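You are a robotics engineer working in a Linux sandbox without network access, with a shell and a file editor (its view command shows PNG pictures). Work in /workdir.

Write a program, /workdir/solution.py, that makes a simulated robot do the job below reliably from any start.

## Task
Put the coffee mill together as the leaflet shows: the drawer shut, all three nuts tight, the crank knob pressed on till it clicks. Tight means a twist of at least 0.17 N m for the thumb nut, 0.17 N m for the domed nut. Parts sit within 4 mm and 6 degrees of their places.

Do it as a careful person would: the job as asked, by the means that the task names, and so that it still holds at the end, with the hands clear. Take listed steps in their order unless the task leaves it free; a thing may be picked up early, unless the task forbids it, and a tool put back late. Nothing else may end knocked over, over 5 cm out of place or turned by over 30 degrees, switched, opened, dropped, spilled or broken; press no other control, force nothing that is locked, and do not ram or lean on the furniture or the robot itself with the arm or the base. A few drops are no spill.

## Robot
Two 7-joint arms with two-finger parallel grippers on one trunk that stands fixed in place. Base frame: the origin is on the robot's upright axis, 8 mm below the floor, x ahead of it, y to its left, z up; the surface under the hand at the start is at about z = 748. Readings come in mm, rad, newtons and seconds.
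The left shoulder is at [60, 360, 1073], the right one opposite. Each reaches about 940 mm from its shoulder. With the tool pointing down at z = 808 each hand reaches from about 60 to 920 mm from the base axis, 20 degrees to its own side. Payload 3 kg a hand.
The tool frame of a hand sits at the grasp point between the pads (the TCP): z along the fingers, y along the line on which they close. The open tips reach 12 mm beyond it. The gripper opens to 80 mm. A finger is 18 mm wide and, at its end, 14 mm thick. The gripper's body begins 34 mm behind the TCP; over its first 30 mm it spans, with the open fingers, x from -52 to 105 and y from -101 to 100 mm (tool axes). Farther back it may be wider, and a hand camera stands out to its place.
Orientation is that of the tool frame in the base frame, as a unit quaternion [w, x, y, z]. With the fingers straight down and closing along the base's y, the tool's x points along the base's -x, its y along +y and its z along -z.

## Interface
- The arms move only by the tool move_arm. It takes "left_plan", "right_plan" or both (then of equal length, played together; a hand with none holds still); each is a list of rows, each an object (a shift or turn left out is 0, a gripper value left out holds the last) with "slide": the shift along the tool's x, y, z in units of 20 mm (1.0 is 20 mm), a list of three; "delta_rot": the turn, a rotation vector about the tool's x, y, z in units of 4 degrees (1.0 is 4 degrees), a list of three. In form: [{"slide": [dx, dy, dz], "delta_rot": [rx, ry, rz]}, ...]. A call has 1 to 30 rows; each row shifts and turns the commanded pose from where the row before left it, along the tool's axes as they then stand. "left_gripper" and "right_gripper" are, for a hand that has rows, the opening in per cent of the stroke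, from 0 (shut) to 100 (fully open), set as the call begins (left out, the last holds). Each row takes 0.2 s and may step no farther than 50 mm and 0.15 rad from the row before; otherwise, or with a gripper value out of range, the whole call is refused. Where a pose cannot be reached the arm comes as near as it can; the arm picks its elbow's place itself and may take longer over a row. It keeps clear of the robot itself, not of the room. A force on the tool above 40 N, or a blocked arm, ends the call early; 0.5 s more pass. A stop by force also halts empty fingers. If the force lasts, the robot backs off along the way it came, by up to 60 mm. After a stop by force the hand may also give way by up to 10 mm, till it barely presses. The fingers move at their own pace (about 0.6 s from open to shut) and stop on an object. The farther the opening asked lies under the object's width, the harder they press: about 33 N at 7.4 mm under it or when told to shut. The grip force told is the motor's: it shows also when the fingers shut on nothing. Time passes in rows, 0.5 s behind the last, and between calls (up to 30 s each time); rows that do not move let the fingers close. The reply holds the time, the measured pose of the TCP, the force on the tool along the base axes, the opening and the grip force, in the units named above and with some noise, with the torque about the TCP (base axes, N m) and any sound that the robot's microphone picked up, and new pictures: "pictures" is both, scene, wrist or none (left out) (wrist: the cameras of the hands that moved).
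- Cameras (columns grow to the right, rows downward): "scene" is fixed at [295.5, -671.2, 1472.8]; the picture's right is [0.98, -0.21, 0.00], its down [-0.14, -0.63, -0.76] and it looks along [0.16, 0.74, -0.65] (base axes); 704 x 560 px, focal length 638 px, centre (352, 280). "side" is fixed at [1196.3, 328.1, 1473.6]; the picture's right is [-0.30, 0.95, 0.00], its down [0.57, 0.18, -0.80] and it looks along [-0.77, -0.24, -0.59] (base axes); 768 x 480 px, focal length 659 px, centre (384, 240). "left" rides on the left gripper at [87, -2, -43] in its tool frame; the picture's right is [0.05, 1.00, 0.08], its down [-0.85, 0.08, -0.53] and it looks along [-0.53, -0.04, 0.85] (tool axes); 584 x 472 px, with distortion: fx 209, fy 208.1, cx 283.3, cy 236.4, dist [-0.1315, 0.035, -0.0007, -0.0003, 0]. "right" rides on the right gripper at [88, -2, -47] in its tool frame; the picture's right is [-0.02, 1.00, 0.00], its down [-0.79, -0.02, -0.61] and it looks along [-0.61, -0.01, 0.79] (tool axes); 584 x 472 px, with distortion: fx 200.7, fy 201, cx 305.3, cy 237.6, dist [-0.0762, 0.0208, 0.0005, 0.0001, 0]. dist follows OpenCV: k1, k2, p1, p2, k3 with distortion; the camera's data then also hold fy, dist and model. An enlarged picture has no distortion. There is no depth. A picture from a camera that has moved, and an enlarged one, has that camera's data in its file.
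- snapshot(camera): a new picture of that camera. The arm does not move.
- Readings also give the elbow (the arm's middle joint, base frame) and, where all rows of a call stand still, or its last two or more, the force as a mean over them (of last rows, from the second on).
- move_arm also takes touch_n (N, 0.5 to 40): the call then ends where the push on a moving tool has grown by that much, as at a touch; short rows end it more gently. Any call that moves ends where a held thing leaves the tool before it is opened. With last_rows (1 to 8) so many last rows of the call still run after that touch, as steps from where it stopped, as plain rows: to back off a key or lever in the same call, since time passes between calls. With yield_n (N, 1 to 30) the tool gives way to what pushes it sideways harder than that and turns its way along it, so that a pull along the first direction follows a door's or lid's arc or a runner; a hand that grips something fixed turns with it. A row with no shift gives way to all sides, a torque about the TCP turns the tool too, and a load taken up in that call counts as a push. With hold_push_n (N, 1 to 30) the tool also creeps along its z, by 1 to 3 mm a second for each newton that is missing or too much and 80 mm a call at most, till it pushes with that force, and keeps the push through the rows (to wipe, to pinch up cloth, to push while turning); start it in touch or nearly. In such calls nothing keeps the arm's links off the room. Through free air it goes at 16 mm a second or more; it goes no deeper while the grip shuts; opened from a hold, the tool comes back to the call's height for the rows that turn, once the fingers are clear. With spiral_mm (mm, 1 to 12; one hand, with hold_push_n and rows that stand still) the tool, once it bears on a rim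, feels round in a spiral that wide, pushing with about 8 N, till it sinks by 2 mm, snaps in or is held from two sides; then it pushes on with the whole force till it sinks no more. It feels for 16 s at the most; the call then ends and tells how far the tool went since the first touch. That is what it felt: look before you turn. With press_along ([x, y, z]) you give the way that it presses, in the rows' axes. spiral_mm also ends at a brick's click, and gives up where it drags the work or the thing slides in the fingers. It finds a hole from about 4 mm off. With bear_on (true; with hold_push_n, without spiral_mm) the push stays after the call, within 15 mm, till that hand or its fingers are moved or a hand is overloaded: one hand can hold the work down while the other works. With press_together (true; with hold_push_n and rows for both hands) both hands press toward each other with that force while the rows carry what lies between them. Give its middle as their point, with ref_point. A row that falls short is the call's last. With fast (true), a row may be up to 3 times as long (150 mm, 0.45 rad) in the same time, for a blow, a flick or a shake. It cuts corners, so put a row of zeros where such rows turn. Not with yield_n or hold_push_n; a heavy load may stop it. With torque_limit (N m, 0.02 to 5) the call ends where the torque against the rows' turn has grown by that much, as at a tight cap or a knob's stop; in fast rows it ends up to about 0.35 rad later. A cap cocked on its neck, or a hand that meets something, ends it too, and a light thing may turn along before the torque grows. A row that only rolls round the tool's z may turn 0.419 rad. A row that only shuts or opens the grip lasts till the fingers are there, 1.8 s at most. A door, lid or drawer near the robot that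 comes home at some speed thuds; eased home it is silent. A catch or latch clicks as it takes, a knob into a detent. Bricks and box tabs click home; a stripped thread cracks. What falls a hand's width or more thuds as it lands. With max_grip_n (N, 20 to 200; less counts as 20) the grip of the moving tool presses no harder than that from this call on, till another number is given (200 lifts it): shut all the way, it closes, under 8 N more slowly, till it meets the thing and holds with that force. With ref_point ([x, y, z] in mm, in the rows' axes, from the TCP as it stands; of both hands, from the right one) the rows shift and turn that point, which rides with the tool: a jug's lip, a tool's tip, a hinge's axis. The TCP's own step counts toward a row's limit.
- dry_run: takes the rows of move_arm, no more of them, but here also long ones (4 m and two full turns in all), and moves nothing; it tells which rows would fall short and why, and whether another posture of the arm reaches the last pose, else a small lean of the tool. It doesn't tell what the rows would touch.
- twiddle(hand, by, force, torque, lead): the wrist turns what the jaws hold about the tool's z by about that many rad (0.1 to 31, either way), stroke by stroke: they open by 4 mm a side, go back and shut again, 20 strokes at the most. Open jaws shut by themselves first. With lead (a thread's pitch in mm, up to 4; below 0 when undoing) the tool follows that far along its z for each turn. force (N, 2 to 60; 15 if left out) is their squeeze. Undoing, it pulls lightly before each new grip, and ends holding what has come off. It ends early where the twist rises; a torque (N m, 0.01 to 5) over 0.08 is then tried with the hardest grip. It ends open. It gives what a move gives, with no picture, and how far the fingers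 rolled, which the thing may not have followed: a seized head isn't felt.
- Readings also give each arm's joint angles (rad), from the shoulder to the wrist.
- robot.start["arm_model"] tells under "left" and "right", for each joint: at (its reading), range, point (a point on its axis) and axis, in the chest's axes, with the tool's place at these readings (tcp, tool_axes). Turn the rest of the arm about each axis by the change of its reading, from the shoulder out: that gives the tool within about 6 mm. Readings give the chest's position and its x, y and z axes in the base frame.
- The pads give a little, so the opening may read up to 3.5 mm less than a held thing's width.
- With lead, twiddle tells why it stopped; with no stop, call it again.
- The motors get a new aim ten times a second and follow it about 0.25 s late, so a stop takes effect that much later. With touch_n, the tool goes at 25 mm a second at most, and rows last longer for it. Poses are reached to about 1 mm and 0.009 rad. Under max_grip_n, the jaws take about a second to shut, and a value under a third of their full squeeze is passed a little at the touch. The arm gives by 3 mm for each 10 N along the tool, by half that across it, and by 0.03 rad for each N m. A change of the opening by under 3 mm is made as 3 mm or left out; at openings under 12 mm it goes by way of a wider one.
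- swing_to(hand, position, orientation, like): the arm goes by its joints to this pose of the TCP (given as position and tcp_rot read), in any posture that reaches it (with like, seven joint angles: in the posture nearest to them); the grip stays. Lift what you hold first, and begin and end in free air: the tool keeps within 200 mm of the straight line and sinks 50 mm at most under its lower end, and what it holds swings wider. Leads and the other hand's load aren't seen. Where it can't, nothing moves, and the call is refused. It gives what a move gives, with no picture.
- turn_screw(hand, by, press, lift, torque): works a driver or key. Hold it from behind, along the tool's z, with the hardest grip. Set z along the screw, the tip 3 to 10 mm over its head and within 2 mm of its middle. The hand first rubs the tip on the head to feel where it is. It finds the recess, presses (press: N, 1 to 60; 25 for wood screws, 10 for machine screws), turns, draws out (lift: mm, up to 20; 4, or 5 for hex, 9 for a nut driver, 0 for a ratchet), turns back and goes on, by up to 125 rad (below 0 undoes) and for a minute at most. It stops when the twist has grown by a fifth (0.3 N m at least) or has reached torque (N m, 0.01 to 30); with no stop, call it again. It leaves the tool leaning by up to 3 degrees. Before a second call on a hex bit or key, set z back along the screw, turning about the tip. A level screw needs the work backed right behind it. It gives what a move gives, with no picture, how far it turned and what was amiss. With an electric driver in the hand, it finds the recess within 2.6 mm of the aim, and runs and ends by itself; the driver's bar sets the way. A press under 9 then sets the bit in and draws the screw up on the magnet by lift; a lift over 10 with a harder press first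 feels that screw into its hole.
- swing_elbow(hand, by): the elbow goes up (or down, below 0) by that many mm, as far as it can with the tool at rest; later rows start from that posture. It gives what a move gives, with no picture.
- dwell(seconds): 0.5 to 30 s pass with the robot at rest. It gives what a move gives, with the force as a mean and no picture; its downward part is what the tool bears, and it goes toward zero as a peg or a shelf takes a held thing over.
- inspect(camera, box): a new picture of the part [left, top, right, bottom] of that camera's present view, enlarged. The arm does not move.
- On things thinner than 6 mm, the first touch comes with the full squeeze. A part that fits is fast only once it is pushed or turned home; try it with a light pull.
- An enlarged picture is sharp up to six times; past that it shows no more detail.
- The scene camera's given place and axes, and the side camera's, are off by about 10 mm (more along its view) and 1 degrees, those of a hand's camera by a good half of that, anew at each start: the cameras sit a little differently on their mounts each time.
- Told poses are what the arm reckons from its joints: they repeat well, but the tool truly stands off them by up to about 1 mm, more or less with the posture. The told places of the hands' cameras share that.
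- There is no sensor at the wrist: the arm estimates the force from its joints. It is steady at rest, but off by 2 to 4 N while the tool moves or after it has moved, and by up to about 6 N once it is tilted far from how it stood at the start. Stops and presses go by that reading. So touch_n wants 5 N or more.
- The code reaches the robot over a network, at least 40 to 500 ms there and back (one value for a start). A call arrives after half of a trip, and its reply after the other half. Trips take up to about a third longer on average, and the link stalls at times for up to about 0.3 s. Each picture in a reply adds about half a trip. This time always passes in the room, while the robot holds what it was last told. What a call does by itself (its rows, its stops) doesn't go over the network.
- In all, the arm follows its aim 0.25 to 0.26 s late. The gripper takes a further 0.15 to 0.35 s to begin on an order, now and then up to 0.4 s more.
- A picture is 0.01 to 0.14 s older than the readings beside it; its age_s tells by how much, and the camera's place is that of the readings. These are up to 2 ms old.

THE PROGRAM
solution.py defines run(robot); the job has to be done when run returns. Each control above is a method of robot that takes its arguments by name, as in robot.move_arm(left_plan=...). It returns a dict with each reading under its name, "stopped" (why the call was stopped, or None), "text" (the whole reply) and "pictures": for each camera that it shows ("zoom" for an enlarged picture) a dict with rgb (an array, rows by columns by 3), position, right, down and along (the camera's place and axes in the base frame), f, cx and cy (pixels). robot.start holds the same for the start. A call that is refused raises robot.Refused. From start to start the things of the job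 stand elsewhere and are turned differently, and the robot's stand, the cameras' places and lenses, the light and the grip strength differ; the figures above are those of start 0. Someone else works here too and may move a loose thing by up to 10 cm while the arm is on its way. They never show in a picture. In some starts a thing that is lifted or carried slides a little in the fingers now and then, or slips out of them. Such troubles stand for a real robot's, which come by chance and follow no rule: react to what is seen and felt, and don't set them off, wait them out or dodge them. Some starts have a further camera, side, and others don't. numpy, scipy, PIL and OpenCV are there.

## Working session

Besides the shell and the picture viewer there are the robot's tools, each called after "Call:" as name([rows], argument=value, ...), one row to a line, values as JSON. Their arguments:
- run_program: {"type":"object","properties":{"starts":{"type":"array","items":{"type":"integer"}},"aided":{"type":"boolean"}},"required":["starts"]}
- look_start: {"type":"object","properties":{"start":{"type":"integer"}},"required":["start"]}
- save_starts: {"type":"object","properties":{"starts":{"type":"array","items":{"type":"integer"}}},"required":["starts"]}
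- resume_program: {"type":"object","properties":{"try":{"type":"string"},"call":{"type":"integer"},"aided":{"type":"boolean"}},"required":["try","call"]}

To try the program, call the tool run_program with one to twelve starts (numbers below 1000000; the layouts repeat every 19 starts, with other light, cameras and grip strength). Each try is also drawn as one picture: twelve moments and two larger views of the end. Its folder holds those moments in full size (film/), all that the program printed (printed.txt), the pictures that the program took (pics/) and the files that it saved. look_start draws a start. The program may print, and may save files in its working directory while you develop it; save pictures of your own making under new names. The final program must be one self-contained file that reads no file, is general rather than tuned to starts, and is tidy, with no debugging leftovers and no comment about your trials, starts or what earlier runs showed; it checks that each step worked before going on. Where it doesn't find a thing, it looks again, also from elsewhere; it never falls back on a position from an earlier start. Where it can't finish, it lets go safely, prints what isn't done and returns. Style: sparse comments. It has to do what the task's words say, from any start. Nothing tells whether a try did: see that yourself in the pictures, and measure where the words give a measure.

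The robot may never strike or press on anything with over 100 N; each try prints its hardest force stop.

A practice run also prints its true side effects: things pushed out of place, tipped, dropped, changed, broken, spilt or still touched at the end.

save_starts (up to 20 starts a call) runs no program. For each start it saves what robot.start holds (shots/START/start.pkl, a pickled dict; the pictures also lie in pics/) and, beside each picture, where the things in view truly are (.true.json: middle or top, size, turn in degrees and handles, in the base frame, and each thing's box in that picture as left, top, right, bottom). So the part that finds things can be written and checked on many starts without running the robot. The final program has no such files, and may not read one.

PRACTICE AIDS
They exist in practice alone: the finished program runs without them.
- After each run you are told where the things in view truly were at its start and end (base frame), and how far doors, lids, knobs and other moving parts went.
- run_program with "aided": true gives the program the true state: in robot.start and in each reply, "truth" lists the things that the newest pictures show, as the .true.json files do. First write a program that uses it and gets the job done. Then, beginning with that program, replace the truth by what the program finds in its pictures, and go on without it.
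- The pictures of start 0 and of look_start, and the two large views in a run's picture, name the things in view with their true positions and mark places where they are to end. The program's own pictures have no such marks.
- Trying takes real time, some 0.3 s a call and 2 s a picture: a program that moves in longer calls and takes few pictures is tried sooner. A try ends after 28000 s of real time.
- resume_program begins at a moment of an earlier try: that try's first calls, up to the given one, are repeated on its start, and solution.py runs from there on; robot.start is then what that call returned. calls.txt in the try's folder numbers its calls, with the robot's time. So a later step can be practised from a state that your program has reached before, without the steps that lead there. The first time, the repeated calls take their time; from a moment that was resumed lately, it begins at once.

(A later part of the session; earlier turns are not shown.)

```bash
cd /workdir && cat src/d_arm.py src/i_job.py
```

```text
# ---------------------------------------------------------------- arms

TIP, SPAN = 12.0, 712.0
STILL = {'slide': [0.0, 0.0, 0.0]}
WRIST_BOX = np.array([[-70, 88, -120, 120, -70, 62]])
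FOREARM_BOX = np.array([[-300, 0, -120, 120, -58, 58]])


class Trouble(Exception):
    """A step did not work; the things named with it may no longer be where they were."""

    def __init__(self, message, *things):
        super().__init__(message)
        self.things = things


def hand_boxes(width):
    """The hand as boxes (x0, x1, y0, y1, z0, z1) in the tool frame."""
    w = width / 2
    finger = np.array([[-5.5, 5.5, w, w + 13.8, 9, TIP], [-8.8, 8.8, w, w + 14.2, -5, 9.5],
                       [-9.5, 9.5, w + 7, w + 22, -12, -5], [-10, 10, w + 12, w + 29, -19, -12],
                       [-10.5, 10.5, w + 15, w + 36, -35, -19]])
    other = finger[:, [0, 1, 3, 2, 4, 5]] * [1, 1, -1, -1, 1, 1]
    body = [[-21, 21, -102, 102, -56, -34], [-27, 27, -103, 103, -76, -56], [-33, 33, -112, 112, -130, -76],
            [-53, -20, -19, 19, -90, -36], [70, 110, -20, 18, -82, -38], [30, 80, -9, 7, -104, -62],
            [-62, 62, -85, 85, -165, -110], [-55, 55, -55, 55, -260, -165]]
    return np.vstack([finger, other, body])


def pads_mesh(width):
    def face(y):
        half = np.array([[5.4, y, 12.25], [7.7, y, 10.9], [8.77, y, 8.5], [8.77, y, -5.2]])
        return np.vstack([half, half[::-1] * [-1, 1, 1]])

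    pad = loft([face(width / 2), face(width / 2 + 9.45)])
    return pad + pad.moved(turn(EZ, 180))


def hand_mesh(width):
    """What the hand hides from its own camera, with a little to spare."""
    w = width / 2 - 0.25
    finger = (loft([oblong(-11, 11, w + 9, w + 42, -36), oblong(-11, 11, w + 10, w + 39, -24),
                    oblong(-9.5, 9.5, w + 7, w + 17, -5)]) + block(-9.2, 9.2, w, w + 15, -5.8, 11))
    return finger + finger.moved(turn(EZ, 180)) + block(-19, 22, -104, 104, -100, -32.5)


def tool_pose(p, yaw, lean=(0.0, 0.0, 0.0)):
    return pose(p, rot(lean)) @ turn(EZ, yaw) @ DOWN


def lean_and_yaw(T):
    down = -T[:3, 2]
    lean = unit(np.cross(EZ, down)) * np.radians(angle(EZ, down))
    return lean, yaw_of(pose(R=rot(-lean)) @ T @ DOWN)


def drawn_back(T, way):
    """The tool's pose moved upward in the plane of the pads."""
    return pose(way * unit(EZ - T[2, 1] * T[:3, 1])) @ T


def between(A, B, step, step_turn=0.13):
    """Poses along the straight way from A (left out) to B."""
    d, r = B[:3, 3] - A[:3, 3], rotvec(B[:3, :3] @ A[:3, :3].T)
    n = int(max(1, np.ceil(norm(d) / step), np.ceil(norm(r) / step_turn)))
    return [pose(A[:3, 3] + d * t, rot(r * t) @ A[:3, :3]) for t in np.arange(1, n + 1) / n]


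class Arm:
    def __init__(self, robot, side):
        self.robot, self.side = robot, side
        self.sign = 1 if side == 'left' else -1
        model = robot.start['arm_model'][side]
        self.chest = pose(robot.start['chest position'], np.array(robot.start['chest axes']).T)
        self.q_at, self.limits = np.array(model['at']), np.array(model['range'])
        self.pivots, self.axes = np.array(model['point']), unit(np.array(model['axis']))
        self.tool_at = pose(model['tcp'], np.array(model['tool_axes']).T)
        self.shoulder = apply(self.chest, self.pivots[0])
        # what the told poses are off by: in base axes, in the tool's and in the camera's
        self.drift = self.offset = self.mount = np.eye(4)
        self.read(robot.start)
        self.aim = self.T
        self.lens = robot.start['pictures'].get(side) or robot.snapshot(camera=side)['pictures'][side]
        self.bracket = inv(self.T) @ camera_pose(self.lens)
        self.load = self.grip = self.hold = self.bias = None
        self.bumps = []  # poses in which the hand was stopped

    def read(self, reply):
        w, x, y, z = reply[self.side + '_tcp_rot']
        self.told = pose(reply[self.side + '_position'], Rotation.from_quat([x, y, z, w]).as_matrix())
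        self.q = np.array(reply[self.side + '_joint angles'])
        self.elbow = np.array(reply[self.side + '_elbow'])
        self.force = np.array(reply[self.side + '_ft_force'])  #DEV
        self.torque = np.array(reply[self.side + '_torque'])  #DEV
        self.width = reply[self.side + '_grip_width']
        self.squeeze = reply[self.side + '_finger_force']
        self.stopped, self.text = reply['stopped'], reply['text']
        trace_reply(self, reply)  #DEV

    @property
    def T(self):
        return self.drift @ self.told @ self.offset

    @property
    def camera(self):
        """The camera's pose in the tool frame."""
        return inv(self.offset) @ self.bracket @ self.mount

    def chain(self, q):
        T, pivots, axes = self.chest, [], []
        for pivot, axis, a in zip(self.pivots, self.axes, q - self.q_at):
            pivots.append(apply(T, pivot))
            axes.append(T[:3, :3] @ axis)
            R = rot(axis * a)
            T = T @ pose(pivot - R @ pivot, R)
        return T @ self.tool_at, np.array(pivots), np.array(axes)

    def bearing(self, p):
        return np.degrees(np.arctan2(p[1] - self.shoulder[1], p[0] - self.shoulder[0]))

    def easy_yaw(self, p):
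        """The hand's yaw at p with the last joint in the middle of its range."""
        return self.bearing(p) + self.sign * np.degrees(self.limits[6].mean())

    def twist(self, T):
        return wrap(lean_and_yaw(T)[1] - self.easy_yaw(apply(T, [0, 0, -200])))

    def wrist(self, T):
        """The wrist's frame with the tool at T: x toward the hand, z as the tool's."""
        flange, z = apply(T, [0, 0, -207]), T[:3, 2]
        y = unit(np.cross(z, (flange - self.shoulder) * [1, 1, 0]))
        return pose(flange, np.c_[np.cross(y, z), y, z]) @ shift(-88)

    def bulk(self, T, opening):
        """The hand, the wrist and the forearm, as (boxes, pose)."""
        wrist = self.wrist(T)
        back = self.shoulder - wrist[:3, 3]
        bend = np.arccos(np.clip((393 ** 2 + back @ back - 327 ** 2) / (2 * 393 * norm(back)), -1, 1))
        rise = 90 - angle(back, EZ) + np.degrees(bend)
        forearm = pose(wrist[:3, 3]) @ turn(EZ, self.bearing(wrist[:3, 3])) @ turn(EY, rise)
        return [(hand_boxes(opening), T), (WRIST_BOX, wrist), (FOREARM_BOX, forearm)]

    def strain(self, T):
        """How awkward it is to hold the tool at T; infinite where it is plainly out of reach."""
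        flange = apply(T, [0, 0, -207]) - self.shoulder
        ahead = flange * [1, 1, 0]
        wrist = flange - 88 * unit(ahead - (ahead @ T[:3, 2]) * T[:3, 2])
        span, twist, lean = norm(wrist), abs(self.twist(T)), angle(-T[:3, 2], EZ)
        if not 235 < span < SPAN or norm(wrist[:2]) < 200 or twist > 140 or lean > 53:
            return np.inf
        bumps = sum(norm((B - T)[:2, 3]) < 40 and norm((B - T)[:3, :3]) < 0.5 for B in self.bumps)
        return (twist / 100) ** 4 + ((span - 460) / 215) ** 8 + lean / 8 + 5 * bumps

    def drawn_in(self, T, spare=5.0):
        """T moved level toward the shoulder as far as the arm needs to reach it."""
        wrist = self.wrist(T)[:3, 3] - self.shoulder
        excess = norm(wrist[:2]) - np.sqrt(max((SPAN - spare) ** 2 - wrist[2] ** 2, 0))
        return pose(-max(excess, 0) * unit(wrist * [1, 1, 0])) @ T

    def posture(self, T):
        """Joint angles, elbow up and well inside their ranges, that reach T; None if there are none."""
        q = np.array([-self.sign * np.radians(self.bearing(T[:3, 3])), 0.4, 0, 1.9, 0, 0.85,
                      self.limits[6].mean() + self.sign * np.radians(self.twist(T))])
        ease = np.array([1, 1, 0.25, 1, 1, 1, 1])
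        for _ in range(25):
            at, pivots, axes = self.chain(q)
            error = np.r_[(T[:3, 3] - at[:3, 3]) / 300, cv2.Rodrigues(T[:3, :3] @ at[:3, :3].T)[0].ravel()]
            if norm(error) < 3e-3:
                spare = np.minimum(q - self.limits[:, 0], self.limits[:, 1] - q)
                return q if (spare > [0.15, 0.1, 0.15, 0.12, 0.2, 0.2, 0.3]).all() and q[3] > 0.65 else None
            J = np.vstack([np.cross(axes, at[:3, 3] - pivots).T / 300, axes.T]) * ease
            step = ease * (J.T @ np.linalg.solve(J @ J.T + 2e-3 * np.eye(6), error))
            q = q + step * min(1.0, 0.5 / np.abs(step).max())
        return None

    def arc(self, A, B, step):
        """Poses from A to B that go round the arm's column and keep the last joint inside its range."""
        def state(T):
            yaw = self.easy_yaw(apply(T, [0, 0, -200])) + self.twist(T)
            return np.r_[self.bearing(T[:3, 3]), norm((T[:3, 3] - self.shoulder)[:2]), T[2, 3], yaw, lean_and_yaw(T)[0]]

        a, b = state(A), state(B)
        way = np.hypot(norm((b - a)[1:3]), np.radians(b[0] - a[0]) * max(a[1], b[1]))
        n = int(max(way / step, (abs(b[3] - a[3]) + np.degrees(norm((b - a)[4:]))) / 7.5)) + 1
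        column = shift(*self.shoulder[:2])
        return [tool_pose(apply(column @ turn(EZ, s[0]), [s[1], 0, s[2]]), s[3], s[4:])
                for s in np.linspace(a, b, n + 1)[1:]]

    def rows(self, rows, grip=None, **options):
        if grip is not None:
            options[self.side + '_gripper'] = float(np.clip(grip / 0.8, 0, 100))
        self.read(self.robot.move_arm(**{self.side + '_plan': rows}, **options))

    def follow(self, poses, rest=1, **options):
        """Moves through the poses; tells whether it got to the end without a stop."""
        rows = []
        for T in poses:
            step = self.offset @ inv(self.aim) @ T @ inv(self.offset)
            step[:3, 3] = step[:3, 3].round(1)  # the robot takes shifts in tenths of a millimetre
            rows.append({'slide': (step[:3, 3] / 20).tolist(), 'delta_rot': (np.degrees(rotvec(step)) / 4).tolist()})
            self.aim = pose((self.aim @ inv(self.offset) @ step @ self.offset)[:3, 3], T)
        rows += [STILL] * rest
        for k in range(0, len(rows), 30):
            self.rows(rows[k:k + 30], **options)
            if self.stopped or 'out of reach' in self.text:
                self.aim = self.T
                return False
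        return True

    def go(self, poses, **options):
        """Moves through free air."""
        if not self.follow(poses, **options) and (self.stopped or self.miss(poses[-1])[0] > 3):
            why = (self.stopped or 'out of reach').split(';')[0].split(': ')[-1].split(' (')[0]
            self.bumps += [] if 'left the tool' in why else [self.T]
            raise Trouble(f'the {self.side} arm stopped: {why}')

    def move(self, T, step=30.0, **options):
        self.go(between(self.aim, T, step), **options)

    def miss(self, T):
        return norm(T[:3, 3] - self.T[:3, 3]), np.degrees(norm(rotvec(inv(T) @ self.T)))

    def home_in(self, T, within=0.35, point=(0, 0, 0), tries=4):
        """Small corrections in free air, till a point that rides with the tool is where T puts it."""
        for k in range(tries):
            error = apply(T, point) - apply(self.T, point)
            if norm(error * [1, 1, 0.5]) < within and self.miss(T)[1] < 0.6:
                break
            self.aim = pose(error * (0.3 if k else 0.0)) @ self.T
            self.move(T)

    def touch(self, T, force=8.0, step=1.0):
        """Moves toward T; tells whether it met something on the way."""
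        return not self.follow(between(self.aim, T, step), touch_n=force)

    def fingers(self, width):
        self.rows([STILL] * 2, grip=width, max_grip_n=200)

    def holds_load(self):
        return max(self.grip.width - 5, 0.4 * self.grip.width) < self.width < self.grip.width + 10

    def raise_elbow(self):
        aside = (self.elbow - self.shoulder) @ self.wrist(self.T)[:3, 1]
        if abs(aside) > 110:
            try:
                self.read(self.robot.swing_elbow(hand=self.side, by=250))
            except self.robot.Refused:
                return
            print('  elbow', self.side, round(aside), round((self.elbow - self.shoulder) @ self.wrist(self.T)[:3, 1]), self.q, self.miss(self.aim))  #DEV
            self.aim = self.T

    def tangled(self):
        return np.abs(self.q[[2, 4]]).max() > 2.0 or np.minimum(self.q - self.limits[:, 0], self.limits[:, 1] - self.q).min() < 0.06

    def swing(self, T):
        """Goes by the joints to T, into the usual posture; tells whether it got there."""
        goal = self.posture(T)
        for _ in range(0 if goal is None else 8):
            counts = dict.fromkeys(1 + int(np.abs(goal - self.q)[:6].max() / stride) for stride in (1.3, 2.0, 0.6, 7.0))
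            stages = next((n for n in counts if self.swing_partly(T, goal, 1 / n)), 0)
            if stages < 2:
                return stages == 1
        return False

    def swing_partly(self, T, goal, part):
        like, p = self.q + part * (goal - self.q), (self.T + part * (T - self.T))[:3, 3]
        orientation = np.roll(Rotation.from_matrix(self.chain(like)[0][:3, :3]).as_quat(), 1)
        q = self.q  #DEV
        try:
            self.read(self.robot.swing_to(hand=self.side, position=p.tolist(), orientation=orientation.tolist(), like=like.tolist()))
        except self.robot.Refused as why:  #DEV
            print('  swing refused', why, q, goal, part)  #DEV
            return False  #DEV
        except self.robot.Refused:
            return False
        self.aim = self.T
        print('  swung', self.side, round(part, 2), q, self.q, self.elbow, np.array(self.miss(T)), now())  #DEV
        if self.stopped:
            raise Trouble(f'the {self.side} arm was stopped as it swung')
        return True

    def look(self, points):
        """An enlarged picture from the hand's camera that takes in the points."""
        lens = self.lens
        size = np.array(lens['rgb'].shape[1::-1])
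        X = apply(inv(self.T @ self.camera), points)
        X = np.c_[np.clip(X[:, :2] / np.maximum(X[:, 2:], 1.0), -1.6, 1.6), np.ones(len(X))]
        K = np.array([[lens['f'], 0, lens['cx']], [0, lens.get('fy', lens['f']), lens['cy']], [0, 0, 1]])
        pixels = cv2.projectPoints(X, np.zeros(3), np.zeros(3), K, np.array(lens.get('dist', [0.0] * 5), float))[0][:, 0]
        lo, hi = np.clip([pixels.min(0), pixels.max(0)], 0, size)
        half = size / 2 * np.clip(((hi - lo) / size).max(), 1 / 6, 1)
        middle = np.clip((lo + hi) / 2, half, size - half)
        box = [int(round(v)) for v in (*(middle - half), *(middle + half))]
        reply = self.robot.inspect(camera=self.side, box=box)
        trace_picture(self, reply)  #DEV
        return self.view(reply['pictures']['zoom'], self.told, self.width)

    def view(self, picture, told, width):
        view = View(picture, [(hand_mesh(width), self.drift @ told @ self.offset)])
        view.T, view.source = self.drift @ view.T @ self.mount, (picture, told, width)
        return view


# ---------------------------------------------------------------- the job

class Job(Fitter):
    def free_hands(self):
        """Notes loads that are gone, and takes empty hands off whatever they are on."""
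        for arm in self.arms:
            arm.rows([STILL] * 2)
            arm.aim = arm.T
            if arm.load and not arm.holds_load():
                thing, arm.load = arm.load, None
                if thing is not self.case:
                    thing.T = shift(*arm.T[:2, 3]) @ self.resting(thing, np.eye(4))
                self.lost.append(thing)
            if not arm.load and arm.squeeze > 5 and arm.width > 2:
                arm.fingers(arm.width + 7)
            if arm.load and arm.load is self.case:
                T = arm.T @ arm.hold
                self.set_down(Hold(0.0, arm, arm.grip, shift(*T[:2, 3], self.table) @ turn(EZ, yaw_of(T)), arm.width + 7))
                self.lost.append(self.case)
            elif arm.T[2, 3] < self.table + 290:
                arm.touch(arm.drawn_in(drawn_back(arm.T, 30)), 12, 4)
                arm.touch(arm.drawn_in(shift(z=50) @ arm.aim), 12, 5)
            if arm.tangled():
                p = (*arm.T[:2, 3], self.table + 380)
                arm.follow(between(arm.aim, pose(p, arm.aim), 15))
                arm.swing(arm.drawn_in(tool_pose(p, arm.easy_yaw(p)), 50))

    def recover(self):
        self.free_hands()
        while self.lost:
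            thing = self.lost[0]
            if any(arm.load is thing for arm in self.arms):
                self.put_aside(thing, self.picks(thing))
            before = thing.T
            self.find_again(thing)
            thing.leeway = min(thing.leeway + 0.06, 0.15) if thing.near(before, 3) else 0.0
            self.lost = [t for t in self.lost if t is not thing]

    def insist(self, step, *args):
        for attempt in range(10):
            try:
                if attempt:
                    self.recover()
                return step(*args)
            except Exception as trouble:
                print(f'{trouble}; trying again')
                on_trouble(self, trouble)  #DEV
                self.lost += getattr(trouble, 'things', ())
                last = trouble
        raise Trouble(str(last))

    def fit_part(self, fitting):
        thing = self.mount(fitting)
        finish = {'drawer': self.shut, 'thumb nut': self.tighten, 'domed nut': self.tighten, 'knob': self.press}
        if fitting.kind in finish:
            save(self, (15 - len(self.mill()) + 1, thing))  #DEV
            try:
                finish[fitting.kind](thing, fitting)
            except Exception as trouble:
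                print(traceback.format_exc() if not isinstance(trouble, Trouble) else '>'.join(f.name for f in traceback.extract_tb(trouble.__traceback__)))  #DEV
                thing.seated, thing.guesses = False, list(inv(self.case.T) @ self.halts(fitting))
                raise Trouble(str(trouble), self.case, thing)

    def assemble(self, undone):
        while undone:
            if undone[0].kind in ('ring', 'crank'):
                self.insist(self.clear_round)
            self.insist(self.fit_part, undone[0])
            if undone[0].kind in ('domed nut', 'knob'):
                self.insist(self.point_crank)
            undone.pop(0)
            save(self, (len(undone), None))  #DEV

    def lay_down(self, arm):
        """Lowers the load, however it is held, onto a free place and lets it go."""
        for x, y in self.spots(arm.load, self.cloud(arm.load), [arm])[:1]:
            p = (x, y, self.table + arm.load.size + 30)
            self.travel(arm, tool_pose(p, arm.easy_yaw(p)))
        arm.touch(shift(z=self.table + TIP - arm.T[2, 3]) @ arm.T, step=4)
        self.let_go(arm, arm.width + 7)

    def withdraw(self):
        self.free_hands()
        try:
            self.unload()
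        except Trouble:
            for arm in self.arms:
                if arm.load:
                    self.lay_down(arm)
        self.park()


def run(robot):
    job, undone = Job(robot), list(LEAFLET)
    try:
        job.insist(job.survey)
        job.insist(job.make_room)
        job.assemble(undone)
        print('The mill is put together.')
    except Trouble as trouble:
        print(f'Gave up: {trouble}. Not done: {", ".join(f.kind for f in undone)}.')
    try:
        job.insist(job.withdraw)
    except Trouble as trouble:
        print(f'The hands are not clear: {trouble}.')
```

```bash
cd /workdir && cat src/f_hands.py
```

```text
# ---------------------------------------------------------------- taking and putting down

def pair(picks, places):
    """The cheapest way to take a thing and put it down with one arm and grip."""
    ways = [(a, b) for b in places for a in picks if a.arm is b.arm and a.grip is b.grip]
    return min(ways, key=lambda way: way[0].cost + way[1].cost, default=None)


def cheapest(holds, count=None):
    return sorted(holds, key=lambda hold: hold.cost)[:count]


def short_of(fitting, way):
    """The part's pose on the case when it has that far still to go."""
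    return pose(way * (-EY if fitting.kind == 'drawer' else EZ)) @ fitting.seat


class Handler(Survey):
    def in_sight(self, arm, thing):
        return hidden(thing.cloud()[::3], (arm.T @ arm.camera)[:3, 3], self.solids(thing.middle, thing)).mean() < 0.6

    def take(self, thing, hold, lift=25.0):
        arm, G = hold.arm, hold.grip.G
        if arm.load is thing:
            return
        print('take', thing.kind, arm.side, round(hold.cost, 1), 'lean', round(angle(-(hold.T @ G)[:3, 2], EZ)), 'open', round(hold.opening - hold.grip.width), now())  #DEV
        thing.T, views = hold.T, []
        over = max(thing.cloud()[:, 2].max() - (thing.T @ G)[2, 3] + TIP + 6, 14)
        self.travel(arm, shift(z=60) @ drawn_back(thing.T @ G, over), hold.opening)
        for margin in (14, 6):
            if self.in_sight(arm, thing):
                views.append(arm.look(thing.corners(margin)))
                if not self.recognise(thing, views[-1:], 0.05 * len(views) + (0.2 if thing.guesses else thing.leeway)):
                    raise Trouble(f'the {thing.kind} is not where it was', thing)
                if not thing.near(hold.T):
                    raise Trouble(f'the {thing.kind} lies otherwise than it seemed to')
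                thing.T = self.refit(thing, views, [1, 1, 0.5 * (len(views) - 1), 0, 0, 1], 1.2)[0]
            arm.move(drawn_back(thing.T @ G, over), 12)
        floor = min(thing.cloud()[:, 2].min(), self.table + 1) + 1.3
        T = shift(z=max(floor - box_floors(hand_boxes(hold.opening), thing.T @ G).min(), 0)) @ thing.T @ G
        course = between(arm.aim, drawn_back(T, 4), 3) + between(drawn_back(T, 4), T, 1)
        if not arm.follow(course, touch_n=12) and arm.miss(T)[0] > 2:
            arm.bumps.append(T)
            raise Trouble(f'the fingers met something by the {thing.kind}', thing)
        arm.home_in(T, tries=2)
        arm.fingers(0)
        print('  width', arm.width, round(hold.grip.width, 1), arm.squeeze, 'z', round(thing.cloud()[:, 2].min() - self.table, 1))  #DEV
        if abs(arm.width - hold.grip.width) > 2.5 or arm.width < 0.5:
            raise Trouble(f'the fingers missed the {thing.kind}', thing)
        arm.load, arm.grip, arm.hold, arm.bias = thing, hold.grip, inv(arm.T) @ thing.T, np.eye(4)
        self.patience = 0.0
        if np.ptp(thing.mesh.V, axis=0).max() < 45:
            self.gauge_hold(arm)
        arm.move(shift(z=lift) @ arm.aim, 6)
        if thing.kind == 'drawer' and box_gap(thing.mesh.box(), thing.T, self.case.cloud()) < 10:
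            arm.move(pose(20 * unit((thing.middle - self.case.middle) * [1, 1, 0])) @ arm.aim, 6)

    def fit_load(self, arm, view, slip=np.eye(4)):
        rolls, sway = ((0, -4, 4), 2.0) if arm.load.kind == 'hopper' else ((0,), 0.3)
        starts = [arm.T @ slip @ turn(EX, roll) @ arm.hold @ inv(arm.bias) for roll in rolls]
        return best_fit(self.refit(arm.load, [view], (0.8, 0.5, 0.6, sway, 3, 2), 3, T, arm.T) for T in starts)

    def gauge_hold(self, arm):
        """Finds what one view of a small load is off by, while the table still bears it."""
        thing = arm.load
        view = arm.look(thing.corners(6))
        thing.T = self.refit(thing, [view], [1, 1, 0, 0, 0, 2], 2)[0]
        arm.hold = inv(arm.T) @ thing.T
        arm.bias = inv(self.fit_load(arm, view)[0]) @ thing.T
        print('  bias', ps(arm.bias))  #DEV

    def check_hold(self, arm):
        """Finds how the load sits in the fingers."""
        thing = arm.load
        thing.T = arm.T @ arm.hold
        view = arm.look(thing.corners(6))
        T, quality = self.fit_load(arm, view)
        if thing.kind == 'drawer':  # seen from its front, it shows little of how it is pitched
            pitched = best_fit(self.fit_load(arm, view, turn(EY, pitch)) for pitch in (-6, -4, -2, 3))
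            T, quality = clearly_better(pitched, (T, quality), 0.03)
        if quality < SURE_FIT:
            within_pads = np.clip(TIP - 2 - apply(arm.hold, thing.mesh.V)[:, 2].min(), 5, 25)
            slips = [shift(z=z) @ turn(EY, pitch) for z in np.arange(0, within_pads, 4) for pitch in (-24, -10, -4, 0, 4, 10, 24)]
            T, quality = clearly_better(best_fit(self.fit_load(arm, view, slip) for slip in slips), (T, quality))
        print('  inhand', ps(inv(thing.T) @ T @ arm.bias), round(quality, 2), arm.width, 'vs grip', ps(inv(arm.T) @ T @ arm.bias @ arm.grip.G))  #DEV
        if quality < MILL_FIT or not arm.holds_load():
            raise Trouble(f'the {thing.kind} has slipped', thing)
        thing.T = T @ arm.bias
        arm.hold = inv(arm.T) @ thing.T
        if angle(arm.hold[:3, 2], inv(arm.grip.G)[:3, 2]) > 9:
            arm.grip = Grip(inv(arm.hold), arm.grip.width, 0.0, False)
            raise Trouble(f'the {thing.kind} has turned in the fingers')

    def let_go(self, arm, opening):
        arm.load.T, arm.load = arm.T @ arm.hold, None
        arm.fingers(opening)
        arm.aim = arm.T
        arm.move(drawn_back(arm.T, 35), 8)

    def set_down(self, hold):
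        arm, thing = hold.arm, hold.arm.load
        T = hold.T @ inv(arm.hold)
        arm.touch(shift(z=4) @ T, step=4) or arm.touch(shift(z=-2.5) @ T)
        height = arm.T[2, 3] - T[2, 3]
        print('  set down', ps(inv(hold.T) @ arm.T @ arm.hold))  #DEV
        if height > 5 and thing is not self.case:
            raise Trouble(f'something lies where the {thing.kind} was to go')
        self.let_go(arm, hold.opening)
        thing.T, thing.guesses = hold.T, []

    def carry(self, thing, pick, place):
        print('carry', thing.kind, 'to', ps(place.T))  #DEV
        arm = place.arm
        self.take(thing, pick)
        self.travel(arm, shift(z=32) @ place.T @ inv(arm.hold))
        if thing in self.lost:
            arm.touch(shift(z=-4) @ place.T @ inv(arm.hold), step=2)
            self.let_go(arm, place.opening)
            return
        self.check_hold(arm)
        arm.move(shift(z=18) @ place.T @ inv(arm.hold))
        self.set_down(place)
        if all(abs(angle(place.T[:3, 2], EZ) - angle(lie[:3, 2], EZ)) > 2 for lie in self.lies(thing)[0]):
            self.find_again(thing)

    def claimed(self, site, points, margin):
        """Which points are in the way of the case as it goes to the site, and which in the drawer's way there."""
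        def within(T, a, y0, y1):
            x, y, _ = apply(inv(T), points).T / self.scale
            return (np.abs(x) < a + margin) & (y > y0 - margin) & (y < y1 + margin)

        swept = np.zeros(len(points), bool)
        if not self.case.near(site):
            for T in between(self.case.T, site, 30, 0.3):
                swept |= within(T, 74, -66, 66)
        return swept, within(site, 47, -200, 0) | within(site, 118, -310, -70) & (points[:, 2] > self.table + 62)

    def pushers(self, site, cloud, margin=10):
        """The arms that can push the drawer shut."""
        tools = [shift(z=z) @ site @ self.sized(short_of(LEAFLET[0], way) @ AT_DRAWER_KNOB)
                 for way, z in ((66 + margin, 38), (60 + margin, 0), (-margin / 2, 0))]
        arms = [arm for arm in self.arms if all(arm.strain(T) < np.inf and self.reaches(arm, T)
                                                and min(box_gap(*box, cloud) for box in arm.bulk(T, 0)) > margin for T in tools)]
        return sorted(arms, key=lambda arm: arm.strain(tools[1]) + arm.miss(tools[0])[0] / 300)

    def grown(self, site, count=None):
        """Points on the mill as it will stand at the site with so many of its parts, and on all that stays."""
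        parts = [apply(site @ self.sized(f.seat), self.meshes[f.kind].cloud()) for f in LEAFLET[:count]]
        gone = [t for t in self.loose() if t.kind != 'spindle' or len(parts) >= 2]
        return np.vstack([apply(site, self.case.mesh.cloud()), *parts, self.cloud(*self.mill(), *gone)])

    def picks(self, thing):
        held = [Hold(0.0, arm, arm.grip, thing.T, 0.0) for arm in self.arms if arm.load is thing]
        return held or cheapest(self.holds(thing, thing.T))

    def places(self, thing, fitting, site, cloud=None):
        """The holds from which the thing can be fitted."""
        exact = [grip for grip in self.grips[thing.kind] if grip.exact]
        goal, entry = (site @ self.sized(short_of(fitting, way)) for way in (fitting.release, fitting.depth + 10))
        for hold in self.holds(thing, goal, exact, cloud=cloud):
            if self.reaches(hold.arm, entry @ inv(goal) @ hold.T @ hold.grip.G):
                yield hold

    def in_the_way(self, thing, points, margin):
        swept, before = self.claimed(self.site, points, margin)
        return swept if thing.kind == 'drawer' or self.closed else swept | before

    def spots(self, thing, cloud, *teams):
        """Free places on the table that an arm of each team reaches, the handiest first."""
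        grid = np.mgrid[WORKSPACE[0]:WORKSPACE[1]:12, WORKSPACE[2]:WORKSPACE[3]:12].reshape(2, -1).T.astype(float)
        size = np.ptp(thing.mesh.V, axis=0)[:2].min() / 2 + thing.size / 20
        free = cKDTree(cloud[:, :2]).query(grid)[0] - size
        tall = cKDTree(cloud[cloud[:, 2] > self.table + 55, :2]).query(grid)[0]
        cost = 80 / np.clip(free, 1, 60) + 300 / np.clip(tall, 1, 130) + norm(grid - thing.middle[:2], axis=1) / 300
        for arms in teams:
            cost += np.min([((norm(grid - arm.shoulder[:2], axis=1) - 550) / 190) ** 8 for arm in arms], 0)
        for p in thing.barred:
            cost += np.maximum(230 - norm(grid - p[:2], axis=1), 0) / 10
        usable = (free > 8) & ~self.in_the_way(thing, np.c_[grid, 0 * free], size + 20)
        found = []
        for p in grid[usable][np.argsort(cost[usable])]:
            if cv2.pointPolygonTest(self.ground, p, True) > 30 + 40 * thing.tipped() and all(norm(p - other) > 45 for other in found):
                found.append(p)
        return found[:16]

    def overturn(self, thing, picks):
        """A way to turn a tipped thing as far toward upright as a hand can, for it to fall on from there."""
        cloud = self.cloud(thing)
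        spots = {arm: self.spots(thing, cloud, [arm])[:3] for arm in self.arms}
        ways = [(max(slant(pick.grip) - lean, 0), pick) for pick in picks for lean in (15, 25, 35, 45, 50)]
        if thing.kind == 'drawer':
            ways = [(max(tilt, 90 * (tilt > 35)), pick) for tilt, pick in ways]  # by way of standing on its end
        for tilt, pick in sorted(ways, key=lambda way: way[0] + way[1].cost):
            lie = self.resting(thing, turn(unit(np.cross(EZ, pick.grip.G[:3, 2])), tilt))
            lies = [shift(*spot) @ turn(EZ, yaw) @ lie for spot in spots[pick.arm] for yaw in range(0, 360, 45)]
            places = cheapest(hold for T in lies if box_gap(thing.mesh.box(), T, cloud) > 6
                              for hold in self.holds(thing, T, [pick.grip], [pick.arm], cloud))
            if places:
                return pick, places[0]
        raise Trouble(f'found no way to turn the {thing.kind} over')

    def pokes(self, thing, way, level, cloud):
        """Ways to set the shut fingertips, from that level up, behind the thing: (arm, the tool's pose), the best first."""
        points = thing.cloud()
        points = points[points[:, 2] > self.table + level - 3]
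        first = points.mean(0) + way * ((points - points.mean(0)) @ way).min()
        axes = shift(*first[:2], self.table + level) @ turn(EZ, np.degrees(np.arctan2(way[1], way[0])))
        fingers, options = np.vstack([block(*box).V for box in hand_boxes(0)[:10]]), []
        for lean in np.vstack([0 * EX, circle(0.25, 0, 8), circle(0.5, 0, 12), circle(0.75, 0, 16)]):
            for yaw in range(0, 360, 30):
                tool = tool_pose((0, 0, 0), yaw, lean)
                x, y, z = apply(tool, fingers).T
                low = z - z.min() < max(np.ptp(points[:, 2]) - 3, 8)
                T = axes @ shift(-x[low].max(), -y[low].mean(), -z.min()) @ tool
                options += [(arm.strain(T) + 6 * (yaw % 90 > 0) + 8 * abs(T[2, 1]), arm, T) for arm in self.arms]
        return ((arm, T) for _, arm, T in sorted(options, key=lambda option: option[0])
                if self.passes(arm, [pose(d) @ T for d in (0 * way, -6 * way, 30 * EZ - 6 * way)], cloud))

    def passes(self, arm, tools, cloud):
        return all(arm.strain(T) < np.inf and self.room(arm, T, 0, cloud) > 2 and self.comes_down(arm, T, 0, cloud) for T in tools)

    def push(self, thing, arm, T, course):
        """Moves the fingertips from T, where they meet the thing, by the shifts of the course."""
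        print('push', thing.kind, arm.side, ps(thing.T), 'tool', ps(T @ DOWN), course[-1], now())  #DEV
        back = -6 * unit(course[0] * [1, 1, 0])
        tools = [pose(d) @ T for d in (back + 30 * EZ, back, *course)]
        self.travel(arm, tools[0], 0)
        if not arm.follow([P for A, B in zip(tools, tools[1:]) for P in between(A, B, 4)], touch_n=20 if thing is self.case else 10):
            arm.bumps.append(arm.T)
        move = shift(*(arm.T - T)[:2, 3])
        for moved in self.mill() if thing is self.case else [thing]:
            moved.T = move @ moved.T
        arm.go([pose(back / 2 + z * EZ) @ arm.aim for z in range(0, 41, 8)])
        self.find_again(thing)

    def topple(self, thing):
        """Pushes over a thing that stands on an edge; tells whether a hand could get at it."""
        height, cloud = thing.cloud()[:, 2].max() - self.table, self.cloud(thing)
        way = unit((0.1 * thing.T[:3, 1] - thing.T[:3, 2]) * [1, 1, 0])
        course = [ahead * way + 0.1 * height * EZ for ahead in (0.5 * height, min(1.5 * height, 55))]
        for arm, T in self.pokes(thing, way, height - 7, cloud):
            if self.passes(arm, [pose(d) @ T for d in course], cloud):
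                self.push(thing, arm, T, course)
                return True
        return False

    def openness(self, p, cloud):
        """In how many ways an upright hand can stand over p."""
        tools = [tool_pose((*p[:2], self.table + 15), yaw) for yaw in range(0, 360, 30)]
        return sum(arm.strain(T) < 8 and self.room(arm, T, 45, cloud[::3]) > 4 for T in tools for arm in self.arms)

    def shove(self, thing, least):
        """Pushes a thing to a place with at least that much openness; tells whether there was a way."""
        cloud, level = self.cloud(thing), np.clip(thing.middle[2] - self.table - 4, 2, 8)
        points, tree, moves = thing.cloud()[::5, :2], cKDTree(cloud[cloud[:, 2] < self.table + 100, :2]), []
        for way in circle(1, 0, 16) @ self.case.T[:3, :3].T:
            pokes = islice(self.pokes(thing, way, level, cloud), 20)
            for d in np.outer(range(20, 161, 20), way):
                gap = tree.query(points + d[:2])[0].mean()
                if (gap < min(tree.query(points)[0].mean() - 1.5, thing.size / 2)
                        or cv2.pointPolygonTest(self.ground, (thing.middle + d)[:2], True) < -20):
                    break
                pokes = [(arm, T) for arm, T in pokes if self.passes(arm, [pose(d) @ T], cloud)]
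                if not pokes:
                    break
                (arm, T), openness = pokes[0], min(self.openness(thing.middle + d, cloud), 7)
                if openness >= least:
                    moves.append((abs(norm(d) - 60) / 10 + arm.strain(T) - min(gap, 50) / 2 - 8 * openness, arm, T, [d]))
        if moves:
            self.push(thing, *min(moves, key=lambda move: move[0])[1:])
        return bool(moves)

    def detour(self, thing, picks, places):
        """A way to put the thing where it can be taken with a grip that suits its place."""
        if thing.tipped() or thing.kind not in ('knob', 'spindle') and all(slant(h.grip) > 50 for h in picks):
            return self.overturn(thing, picks)
        later = np.vstack([self.cloud(thing, *self.mill()), self.grown(self.site)])
        cloud = np.vstack([later, self.case.cloud()])
        lying = thing.kind in ('knob', 'spindle') and all(slant(h.grip) > 38 for h in picks)
        places = [h for h in places if not lying or slant(h.grip) > 38]
        lie, yaws = self.lies(thing)[0][lying], range(0, 360 if lying else 360 // len(thing.turns()), 30)
        picks, places = ([h for arm in self.arms for h in cheapest((h for h in holds if h.arm is arm), 4)]
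                         for holds in (picks, places))
        for spot in self.spots(thing, cloud, {h.arm for h in picks}, {h.arm for h in places}) if picks and places else []:
            ways = []
            for T in (shift(*spot) @ turn(EZ, yaw) @ lie for yaw in yaws):
                points = apply(T, thing.mesh.cloud())
                if (box_gap(thing.mesh.box(), T, cloud) > 9 and not self.in_the_way(thing, points, 17).any()
                        and (thing.kind != 'spindle' or self.closed or self.pushers(self.site, points))):
                    then = pair([h for b in places for h in self.holds(thing, T, [b.grip], [b.arm], later)], places)
                    first = then and pair(picks, [h for a in picks for h in self.holds(thing, T, [a.grip], [a.arm])])
                    ways += [first + then] if first else []
            if ways:
                return min(ways, key=lambda way: sum(h.cost for h in way))[:2]
        raise Trouble(f'found no way to take the {thing.kind}')

    def put_aside(self, thing, picks):
        fitting = next(f for f in LEAFLET if f.kind == thing.kind)
        places = self.places(thing, fitting, self.site, self.grown(self.site, LEAFLET.index(fitting)))
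        self.carry(thing, *self.detour(thing, picks, list(places)))

    def unload(self, but=None):
        for arm in self.arms:
            if arm.load and arm.load is not but:
                self.put_aside(arm.load, self.picks(arm.load))

    def uncover(self, thing):
        """Clears away what lies on the thing or keeps the fingers from it; gives the ways to take it."""
        picks, tree = self.picks(thing), cKDTree(thing.cloud()[:, :2])
        others = [(tree.query(t.cloud()[:, :2])[0], t) for t in self.loose() if t is not thing]
        others.sort(key=lambda o: (o[1].kind == 'spindle', o[0].min()))
        wanted = cheapest(self.holds(thing, thing.T, cloud=self.cloud(*self.loose())), 1) if not picks else []
        for gaps, other in others if not any(arm.load for arm in self.arms) else []:
            lies_on = (gaps < 2.5).mean() > 0.05 and other.middle[2] > thing.middle[2]
            bars = not picks and any(self.finger_room(h.arm, h.T @ h.grip.G, h.grip.width, other.cloud())[0] < 3 for h in wanted)
            holds = (lies_on or bars) and self.picks(other)
            if holds:
                other.barred += (thing.middle,)
                self.put_aside(other, holds)
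                picks = self.picks(thing)
        return picks
```

```bash
cd /workdir && cat src/g_site.py; cat dev/t_tight.py dev/steps_nuts.py dev/steps.py dev/mk.sh dev/config.py
```

```text
# ---------------------------------------------------------------- making room

class Planner(Handler):
    def post(self, site, bearing, out=0.0):
        """The tool's pose where its shut fingers stand in the crank's way."""
        return pose(site[:3, 3]) @ turn(EZ, bearing) @ self.sized(shift(88 + out, 0, 184)) @ turn(EY, 45) @ DOWN @ turn(EZ, 180)

    def teams(self, site, crank_yaw):
        """Ways for one arm to turn the domed nut while the other stops the crank, as (cost, arm, the other's bearing)."""
        nut = apply(site, [0, 0, 200 * self.scale])
        for arm in self.arms:
            other = self.other(arm)
            for aside in np.arange(-45, 31, 7.5):
                bearing = other.bearing(nut) + 180 + aside * other.sign
                tools = [(arm, tool_pose(nut + z * EZ, bearing + yaw)) for z, yaw in ((0, -45), (0, 45), (90, 0))]
                tools += [(other, self.post(site, bearing, out)) for out in (0, 70)]
                cost = sum(a.strain(T) for a, T in tools) / 3 + abs(aside + 25) / 20
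                if cost < np.inf and abs(wrap(bearing - crank_yaw)) > 25 and all(a.posture(T) is not None for a, T in tools):
                    folded_wrist = max(abs(other.posture(self.post(site, bearing))[4]) - 1.4, 0)
                    yield cost + 4 * folded_wrist, arm, bearing

    def boxed_in(self, thing, site):
        """Whether the mill, at the site or a little nearer, will keep the hands from the thing when its turn comes."""
        count = max(k for k, f in enumerate(LEAFLET) if f.kind == thing.kind)
        nearer = pose(6 * unit((thing.middle - site[:3, 3]) * [1, 1, 0]) + 2 * EZ) @ site
        return not any(self.holds(thing, thing.T, cloud=self.grown(nearer, count)))

    def suits(self, site, staying):
        return (self.pushers(site, staying) and any(self.teams(site, yaw_of(site)))
                and all(any(self.places(self.part(f.kind), f, site, self.grown(site, k))) for k, f in enumerate(LEAFLET))
                and (site is self.case.T or self.case_hold(site)))

    def case_hold(self, site):
        """The best hold in which the case can be slid to the site."""
        cloud = self.cloud(self.case, *(t for t in self.loose() if t.kind != 'spindle'))
        holds = []
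        for hold in self.holds(self.case, self.case.T, cloud=cloud):
            tools = [T @ hold.grip.G for T in between(self.case.T, site, 30, 0.25)]
            cost = hold.cost + max(map(hold.arm.strain, tools))
            if cost < np.inf and all(self.room(hold.arm, T, hold.opening, cloud) > 14 and self.reaches(hold.arm, T) for T in tools):
                holds.append(hold._replace(cost=cost))
        return min(holds, key=lambda hold: hold.cost, default=None)

    def sites(self, strict):
        """Poses of the case in which the mill might be built, those with the least shifting about first."""
        things = [t for t in self.things if t not in self.mill()]
        clouds = [t.cloud()[::len(t.cloud()) // (600 if t.kind == 'leaflet' else 120) + 1] for t in things]
        points, owner = np.vstack(clouds), np.repeat(np.arange(len(things)), list(map(len, clouds)))
        kinds = np.array([t.kind for t in things])
        stuck = [t for t in self.loose() if not any(self.holds(t, t.T, cloud=self.grown(self.case.T, 2 * (t.kind == 'spindle'))))
                 and any(self.holds(t, t.T, cloud=self.cloud(*self.mill(), *self.loose())))]
        movable = [t in self.loose() and t not in stuck for t in things]
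        bother = np.where(movable, 1.0 + 8 * (kinds == 'spindle') + (kinds == 'drawer'), 100.0)
        shoulders = np.array([arm.shoulder[:2] for arm in self.arms])
        in_reach = np.array([norm(shoulders - t.middle[:2], axis=1) < 800 for t in things])
        direct = [hold for hold in self.picks(self.part('drawer')) if hold.grip.exact]
        entry, sites = self.sized(short_of(LEAFLET[0], 110)), []
        for x, y, yaw in np.mgrid[-160:161:20, -160:161:20, -165:166:15].reshape(3, -1).T:
            site = shift(x, y) @ self.case.T @ turn(EZ, yaw) if x or y or yaw else self.case.T
            spans = norm(shoulders - site[:2, 3], axis=1)
            swept, before = self.claimed(site, points, 13)
            moved = ~in_reach[:, spans < 750].any(1) & movable
            moved[owner[swept | before & (kinds[owner] != 'drawer')]] = True
            moved[kinds == 'drawer'] |= all(hold.arm.strain(site @ entry @ hold.grip.G) == np.inf for hold in direct)
            cost = bother[moved].sum() + ((spans.min() - 540) / 170) ** 8
            cost += (site is not self.case.T) * (1.2 + np.hypot(x, y) / 150 + abs(yaw) / 150)
            if cost < 100 and (x == y == 0 or cv2.pointPolygonTest(self.ground, site[:2, 3], True) > 80):
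                sites.append((cost, site, ~moved & (kinds != 'drawer')))
        given = []
        for cost, site, stays in sorted(sites, key=lambda s: s[0]):
            if (all(norm(apply(site - T, self.case.mesh.corners()), axis=1).max() > 35 for T in given)
                    and not any(self.boxed_in(t, site) for t in stuck if strict) and self.suits(site, points[stays[owner]])):
                print('site', round(cost, 1), ps(site), 'from', ps(self.case.T))  #DEV
                given.append(site)
                yield site

    def choose_site(self):
        tried = []
        for strict in (True, False):
            for site in islice(self.sites(strict), 6):
                tried.append((Rehearsal(self).steps_done(site), site))
                if tried[-1][0] == len(LEAFLET):
                    return site
        if not tried:
            raise Trouble('found no room to build the mill in')
        return max(tried, key=lambda t: t[0])[1]

    def slide_case(self, site, hold):
        self.unload()
        self.take(self.case, hold, 9)
        start = self.case.T
        hold.arm.go([shift(z=9) @ T @ inv(hold.arm.hold) for T in between(start, site, 7, 0.06)])
        self.set_down(hold._replace(T=site))
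        self.case.T = start
        self.shift_mill(site)
        self.find_again(self.case)
        if not self.case.near(site):
            raise Trouble('the case is not yet where it was to go')

    def move_in(self, site, slide=None):
        """Puts aside what is in the way or could not be reached later, and slides the case to its site."""
        self.goal = site
        for thing in sorted(self.loose(), key=lambda t: -t.middle[2]):
            bars = self.in_the_way(thing, thing.cloud(), 11).any()
            if bars and not self.closed or (bars or self.boxed_in(thing, site)) and self.picks(thing):
                self.put_aside(thing, self.get_at(thing))
        if slide:
            slide()
        self.goal, self.roomy = None, True

    def make_room(self):
        site = self.choose_site()
        self.move_in(site, None if site is self.case.T else partial(self.slide_case, site, self.case_hold(site)))

    def clear_round(self):
        self.move_in(self.case.T)

    def shunt(self):
        """Pushes the half-built mill to where it keeps the hands from none of the parts; tells whether there was a way."""
        around, fixed = self.cloud(*self.mill()), self.cloud(*self.mill(), *self.loose())
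        for ahead in range(40, 221, 30):
            for way in circle(1, 0, 4) @ self.case.T[:3, :3].T:
                site, course = pose(ahead * way) @ self.case.T, np.outer(range(10, ahead + 11, 20), way)
                if (cv2.pointPolygonTest(self.ground, site[:2, 3], True) < 50 or self.claimed(site, fixed, 15)[0].any()
                        or not any(self.teams(site, yaw_of(site))) or Rehearsal(self).steps_done(site) < len(LEAFLET)):
                    continue
                for arm, T in self.pokes(self.case, way, CASE_TOP * self.scale - 12, self.cloud(self.case)):
                    if self.passes(arm, [pose(d) @ T for d in course], around):
                        self.move_in(site, partial(self.push, self.case, arm, T, course))
                        return True
        return False

    def dislodge(self, thing):
        return self.shove(thing, 3) or thing.middle[2] < self.table + 60 and self.shunt() or self.shove(thing, 0)

    def get_at(self, thing):
        """Does what it takes for the fingers to get round the thing; gives the ways to take it."""
        self.unload(thing)
        for _ in range(4):
            if thing.tipped() and thing.kind in ('drawer', 'bridge', 'lid') and not self.picks(thing) and self.topple(thing):
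                continue
            picks = self.uncover(thing)
            if picks:
                return picks
            if not self.dislodge(thing):
                break
        raise Trouble(f'found no way to get at the {thing.kind}', thing)

    def next_part(self, fitting):
        loads = [arm.load for arm in self.arms]
        return max((t for t in self.loose() if t.kind == fitting.kind), key=lambda t: (t in loads, t.middle[2] > self.table + 90))

    def fetch(self, thing, fitting):
        """Takes the thing with a grip from which it can be fitted."""
        for _ in range(6):
            picks, places = self.get_at(thing), list(self.places(thing, fitting, self.case.T))
            way = pair(picks, places)
            if way:
                self.take(thing, way[0])
                return way[1]
            self.carry(thing, *self.detour(thing, picks, places))
        raise Trouble(f'found no way to take the {thing.kind}')


class Rehearsal(Planner):
    """Goes through the job on a copy of the model, with the robot at rest."""

    def __init__(self, planner):
        vars(self).update(vars(planner))
        self.things, self.arms = list(map(copy, self.things)), list(map(copy, self.arms))
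        self.case = self.part('case')
        for arm in self.arms:
            arm.load = None

    def take(self, thing, hold, lift=0.0):
        pass

    def carry(self, thing, pick, place):
        tipped, thing.T = thing.tipped(), place.T
        if tipped:
            self.topple(thing)

    def topple(self, thing):
        thing.T = shift(*thing.middle[:2]) @ self.lies(thing)[0][0]
        return True

    def dislodge(self, thing):
        return False

    def steps_done(self, site):
        try:
            self.move_in(site, partial(self.shift_mill, site))
            for fitting in LEAFLET[len(self.mill()) - 1:]:
                thing, self.closed = self.next_part(fitting), fitting.kind != 'drawer'
                self.fetch(thing, fitting)
                thing.T, thing.seated = self.on_case(fitting.seat), True
        except Trouble as trouble:  #DEV
            print('  rehearsal:', trouble)  #DEV
        except Trouble:
            pass
        return len(self.mill()) - 1
import glob,re,sys,numpy as np
for f in sorted(sum((glob.glob(f'runs/{p}*/log.txt') for p in sys.argv[2:]),[])):
    L=open(f).read().splitlines(); S=[]; 
    for i,l in enumerate(L):
        m=re.match(r'   stroke (\S+) (\S+) (\S+) \[.*\] (\S+) (\w+)',l)
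        if m: S.append((int(m[1]),float(m[2]),float(m[3]),float(m[4]),m[5]=='True'))
        m=re.match(r'  over (domed|thumb) nut \[(.*?)\]',l)
        if m and S:
            if m[1]==sys.argv[1]:
                k=next((j for j,s in enumerate(S) if s[1]<=-0.4),len(S))
                free=[s[3] for s in S[max(k-8,0):k]]
                cr=[re.search(r'yaw (\S+)',x)[1] for x in L[i:i+30] if x.startswith('  crank')] if m[1]=='domed' else ''
                print(f[5:-8].replace('_start',':'),f'free {np.mean(free):.2f}' if free else 'free -','|',' '.join(f'{s[0]}{"!" if s[4] else ""}:{s[3]-np.mean(free or [0]):.2f}'.replace('0.','.') for s in S[k:]),'|',*cr)
            S=[]
B.insist(B.make_room)
real_screw=B.screw
def screw(arm,nut,fitting,first,last):
    ok=real_screw(arm,nut,fitting,first,last)
    seat=B.way_in(fitting,0.0)[:3,3]; grip=B.grips[nut.kind][0]
    tool=lambda yaw: tool_pose(seat+grip.G[2,3]*EZ,yaw)
    def rel():
        arm.look(apply(B.case.T,block(-100,100,-100,100,60,210).V)); L=TR['last']
        t=min((t for t in L if t['name']==nut.kind),key=lambda t:norm(t['centre']-nut.middle))
        return [(t['yaw']-o['yaw'])%360 for o in L if o['name']==('crank arm' if fitting.host else 'mill case')]
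    out=[rel()]
    for k in range(3):
        arm.follow([arm.aim,*map(tool,ramp(first,first-80,5))],rest=0,grip=0,max_grip_n=30)
        arm.go([arm.aim,*map(tool,ramp(first-80,first,23.5))],grip=grip.width+7); out.append(rel())
    print('##',nut.kind,ok,'after the program, then after each of three more strokes:',out)
    return ok
B.screw=screw
B.assemble(undone); B.withdraw(); print('DONE',now())
seed=int(os.getcwd().split('start')[-1]); rng=np.random.default_rng(seed+C.get('SEED',0))
TR['most']=70
plain=Arm.follow; due={}
def follow(arm,poses,rest=1,**o):
    t=arm.load
    if t is None or t is B.case: return plain(arm,poses,rest,**o)
    if id(t) not in due: due[id(t)]=int(rng.integers(*C['ROWS'])) if rng.random()<C['SHARE'] or t.kind in C['ALWAYS'] else 10**9
    poses=list(poses); n=due[id(t)]
    if n>len(poses) or 'touch_n' in o:
        due[id(t)]=max(n-len(poses),1); return plain(arm,poses,rest,**o)
    due[id(t)]=10**9
    if not plain(arm,poses[:n],0,**o): return False
    print('#### DROP',t.kind,'from',round(apply(arm.T@arm.hold,t.mesh.V)[:,2].min()-B.table),ps(arm.T@arm.hold),now())
    arm.fingers(min(arm.width+14,80)); arm.fingers(0); arm.aim=arm.T; arm.stopped='x: the held thing left the tool;'
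    return False
Arm.follow=follow
B.insist(B.make_room); B.assemble(list(LEAFLET)); B.withdraw(); print('DONE',now())
#!/bin/bash
# mk.sh [full]
cd /workdir; [ "$1" = full ] && printf 'UPTO=14\nMOST=16\nDRAW=True\n' > dev/config.py
python3 -c "print('\nCONFIG='+repr(open('dev/config.py').read()))" > dev/cfg_inline.py
python3 build.py dev/trace.py dev/exp2.py dev/cfg_inline.py
UPTO=14
MOST=70
DRAW=False
EXEC=1
ROWS=(4,10)
SHARE=1.0
ALWAYS=()
```

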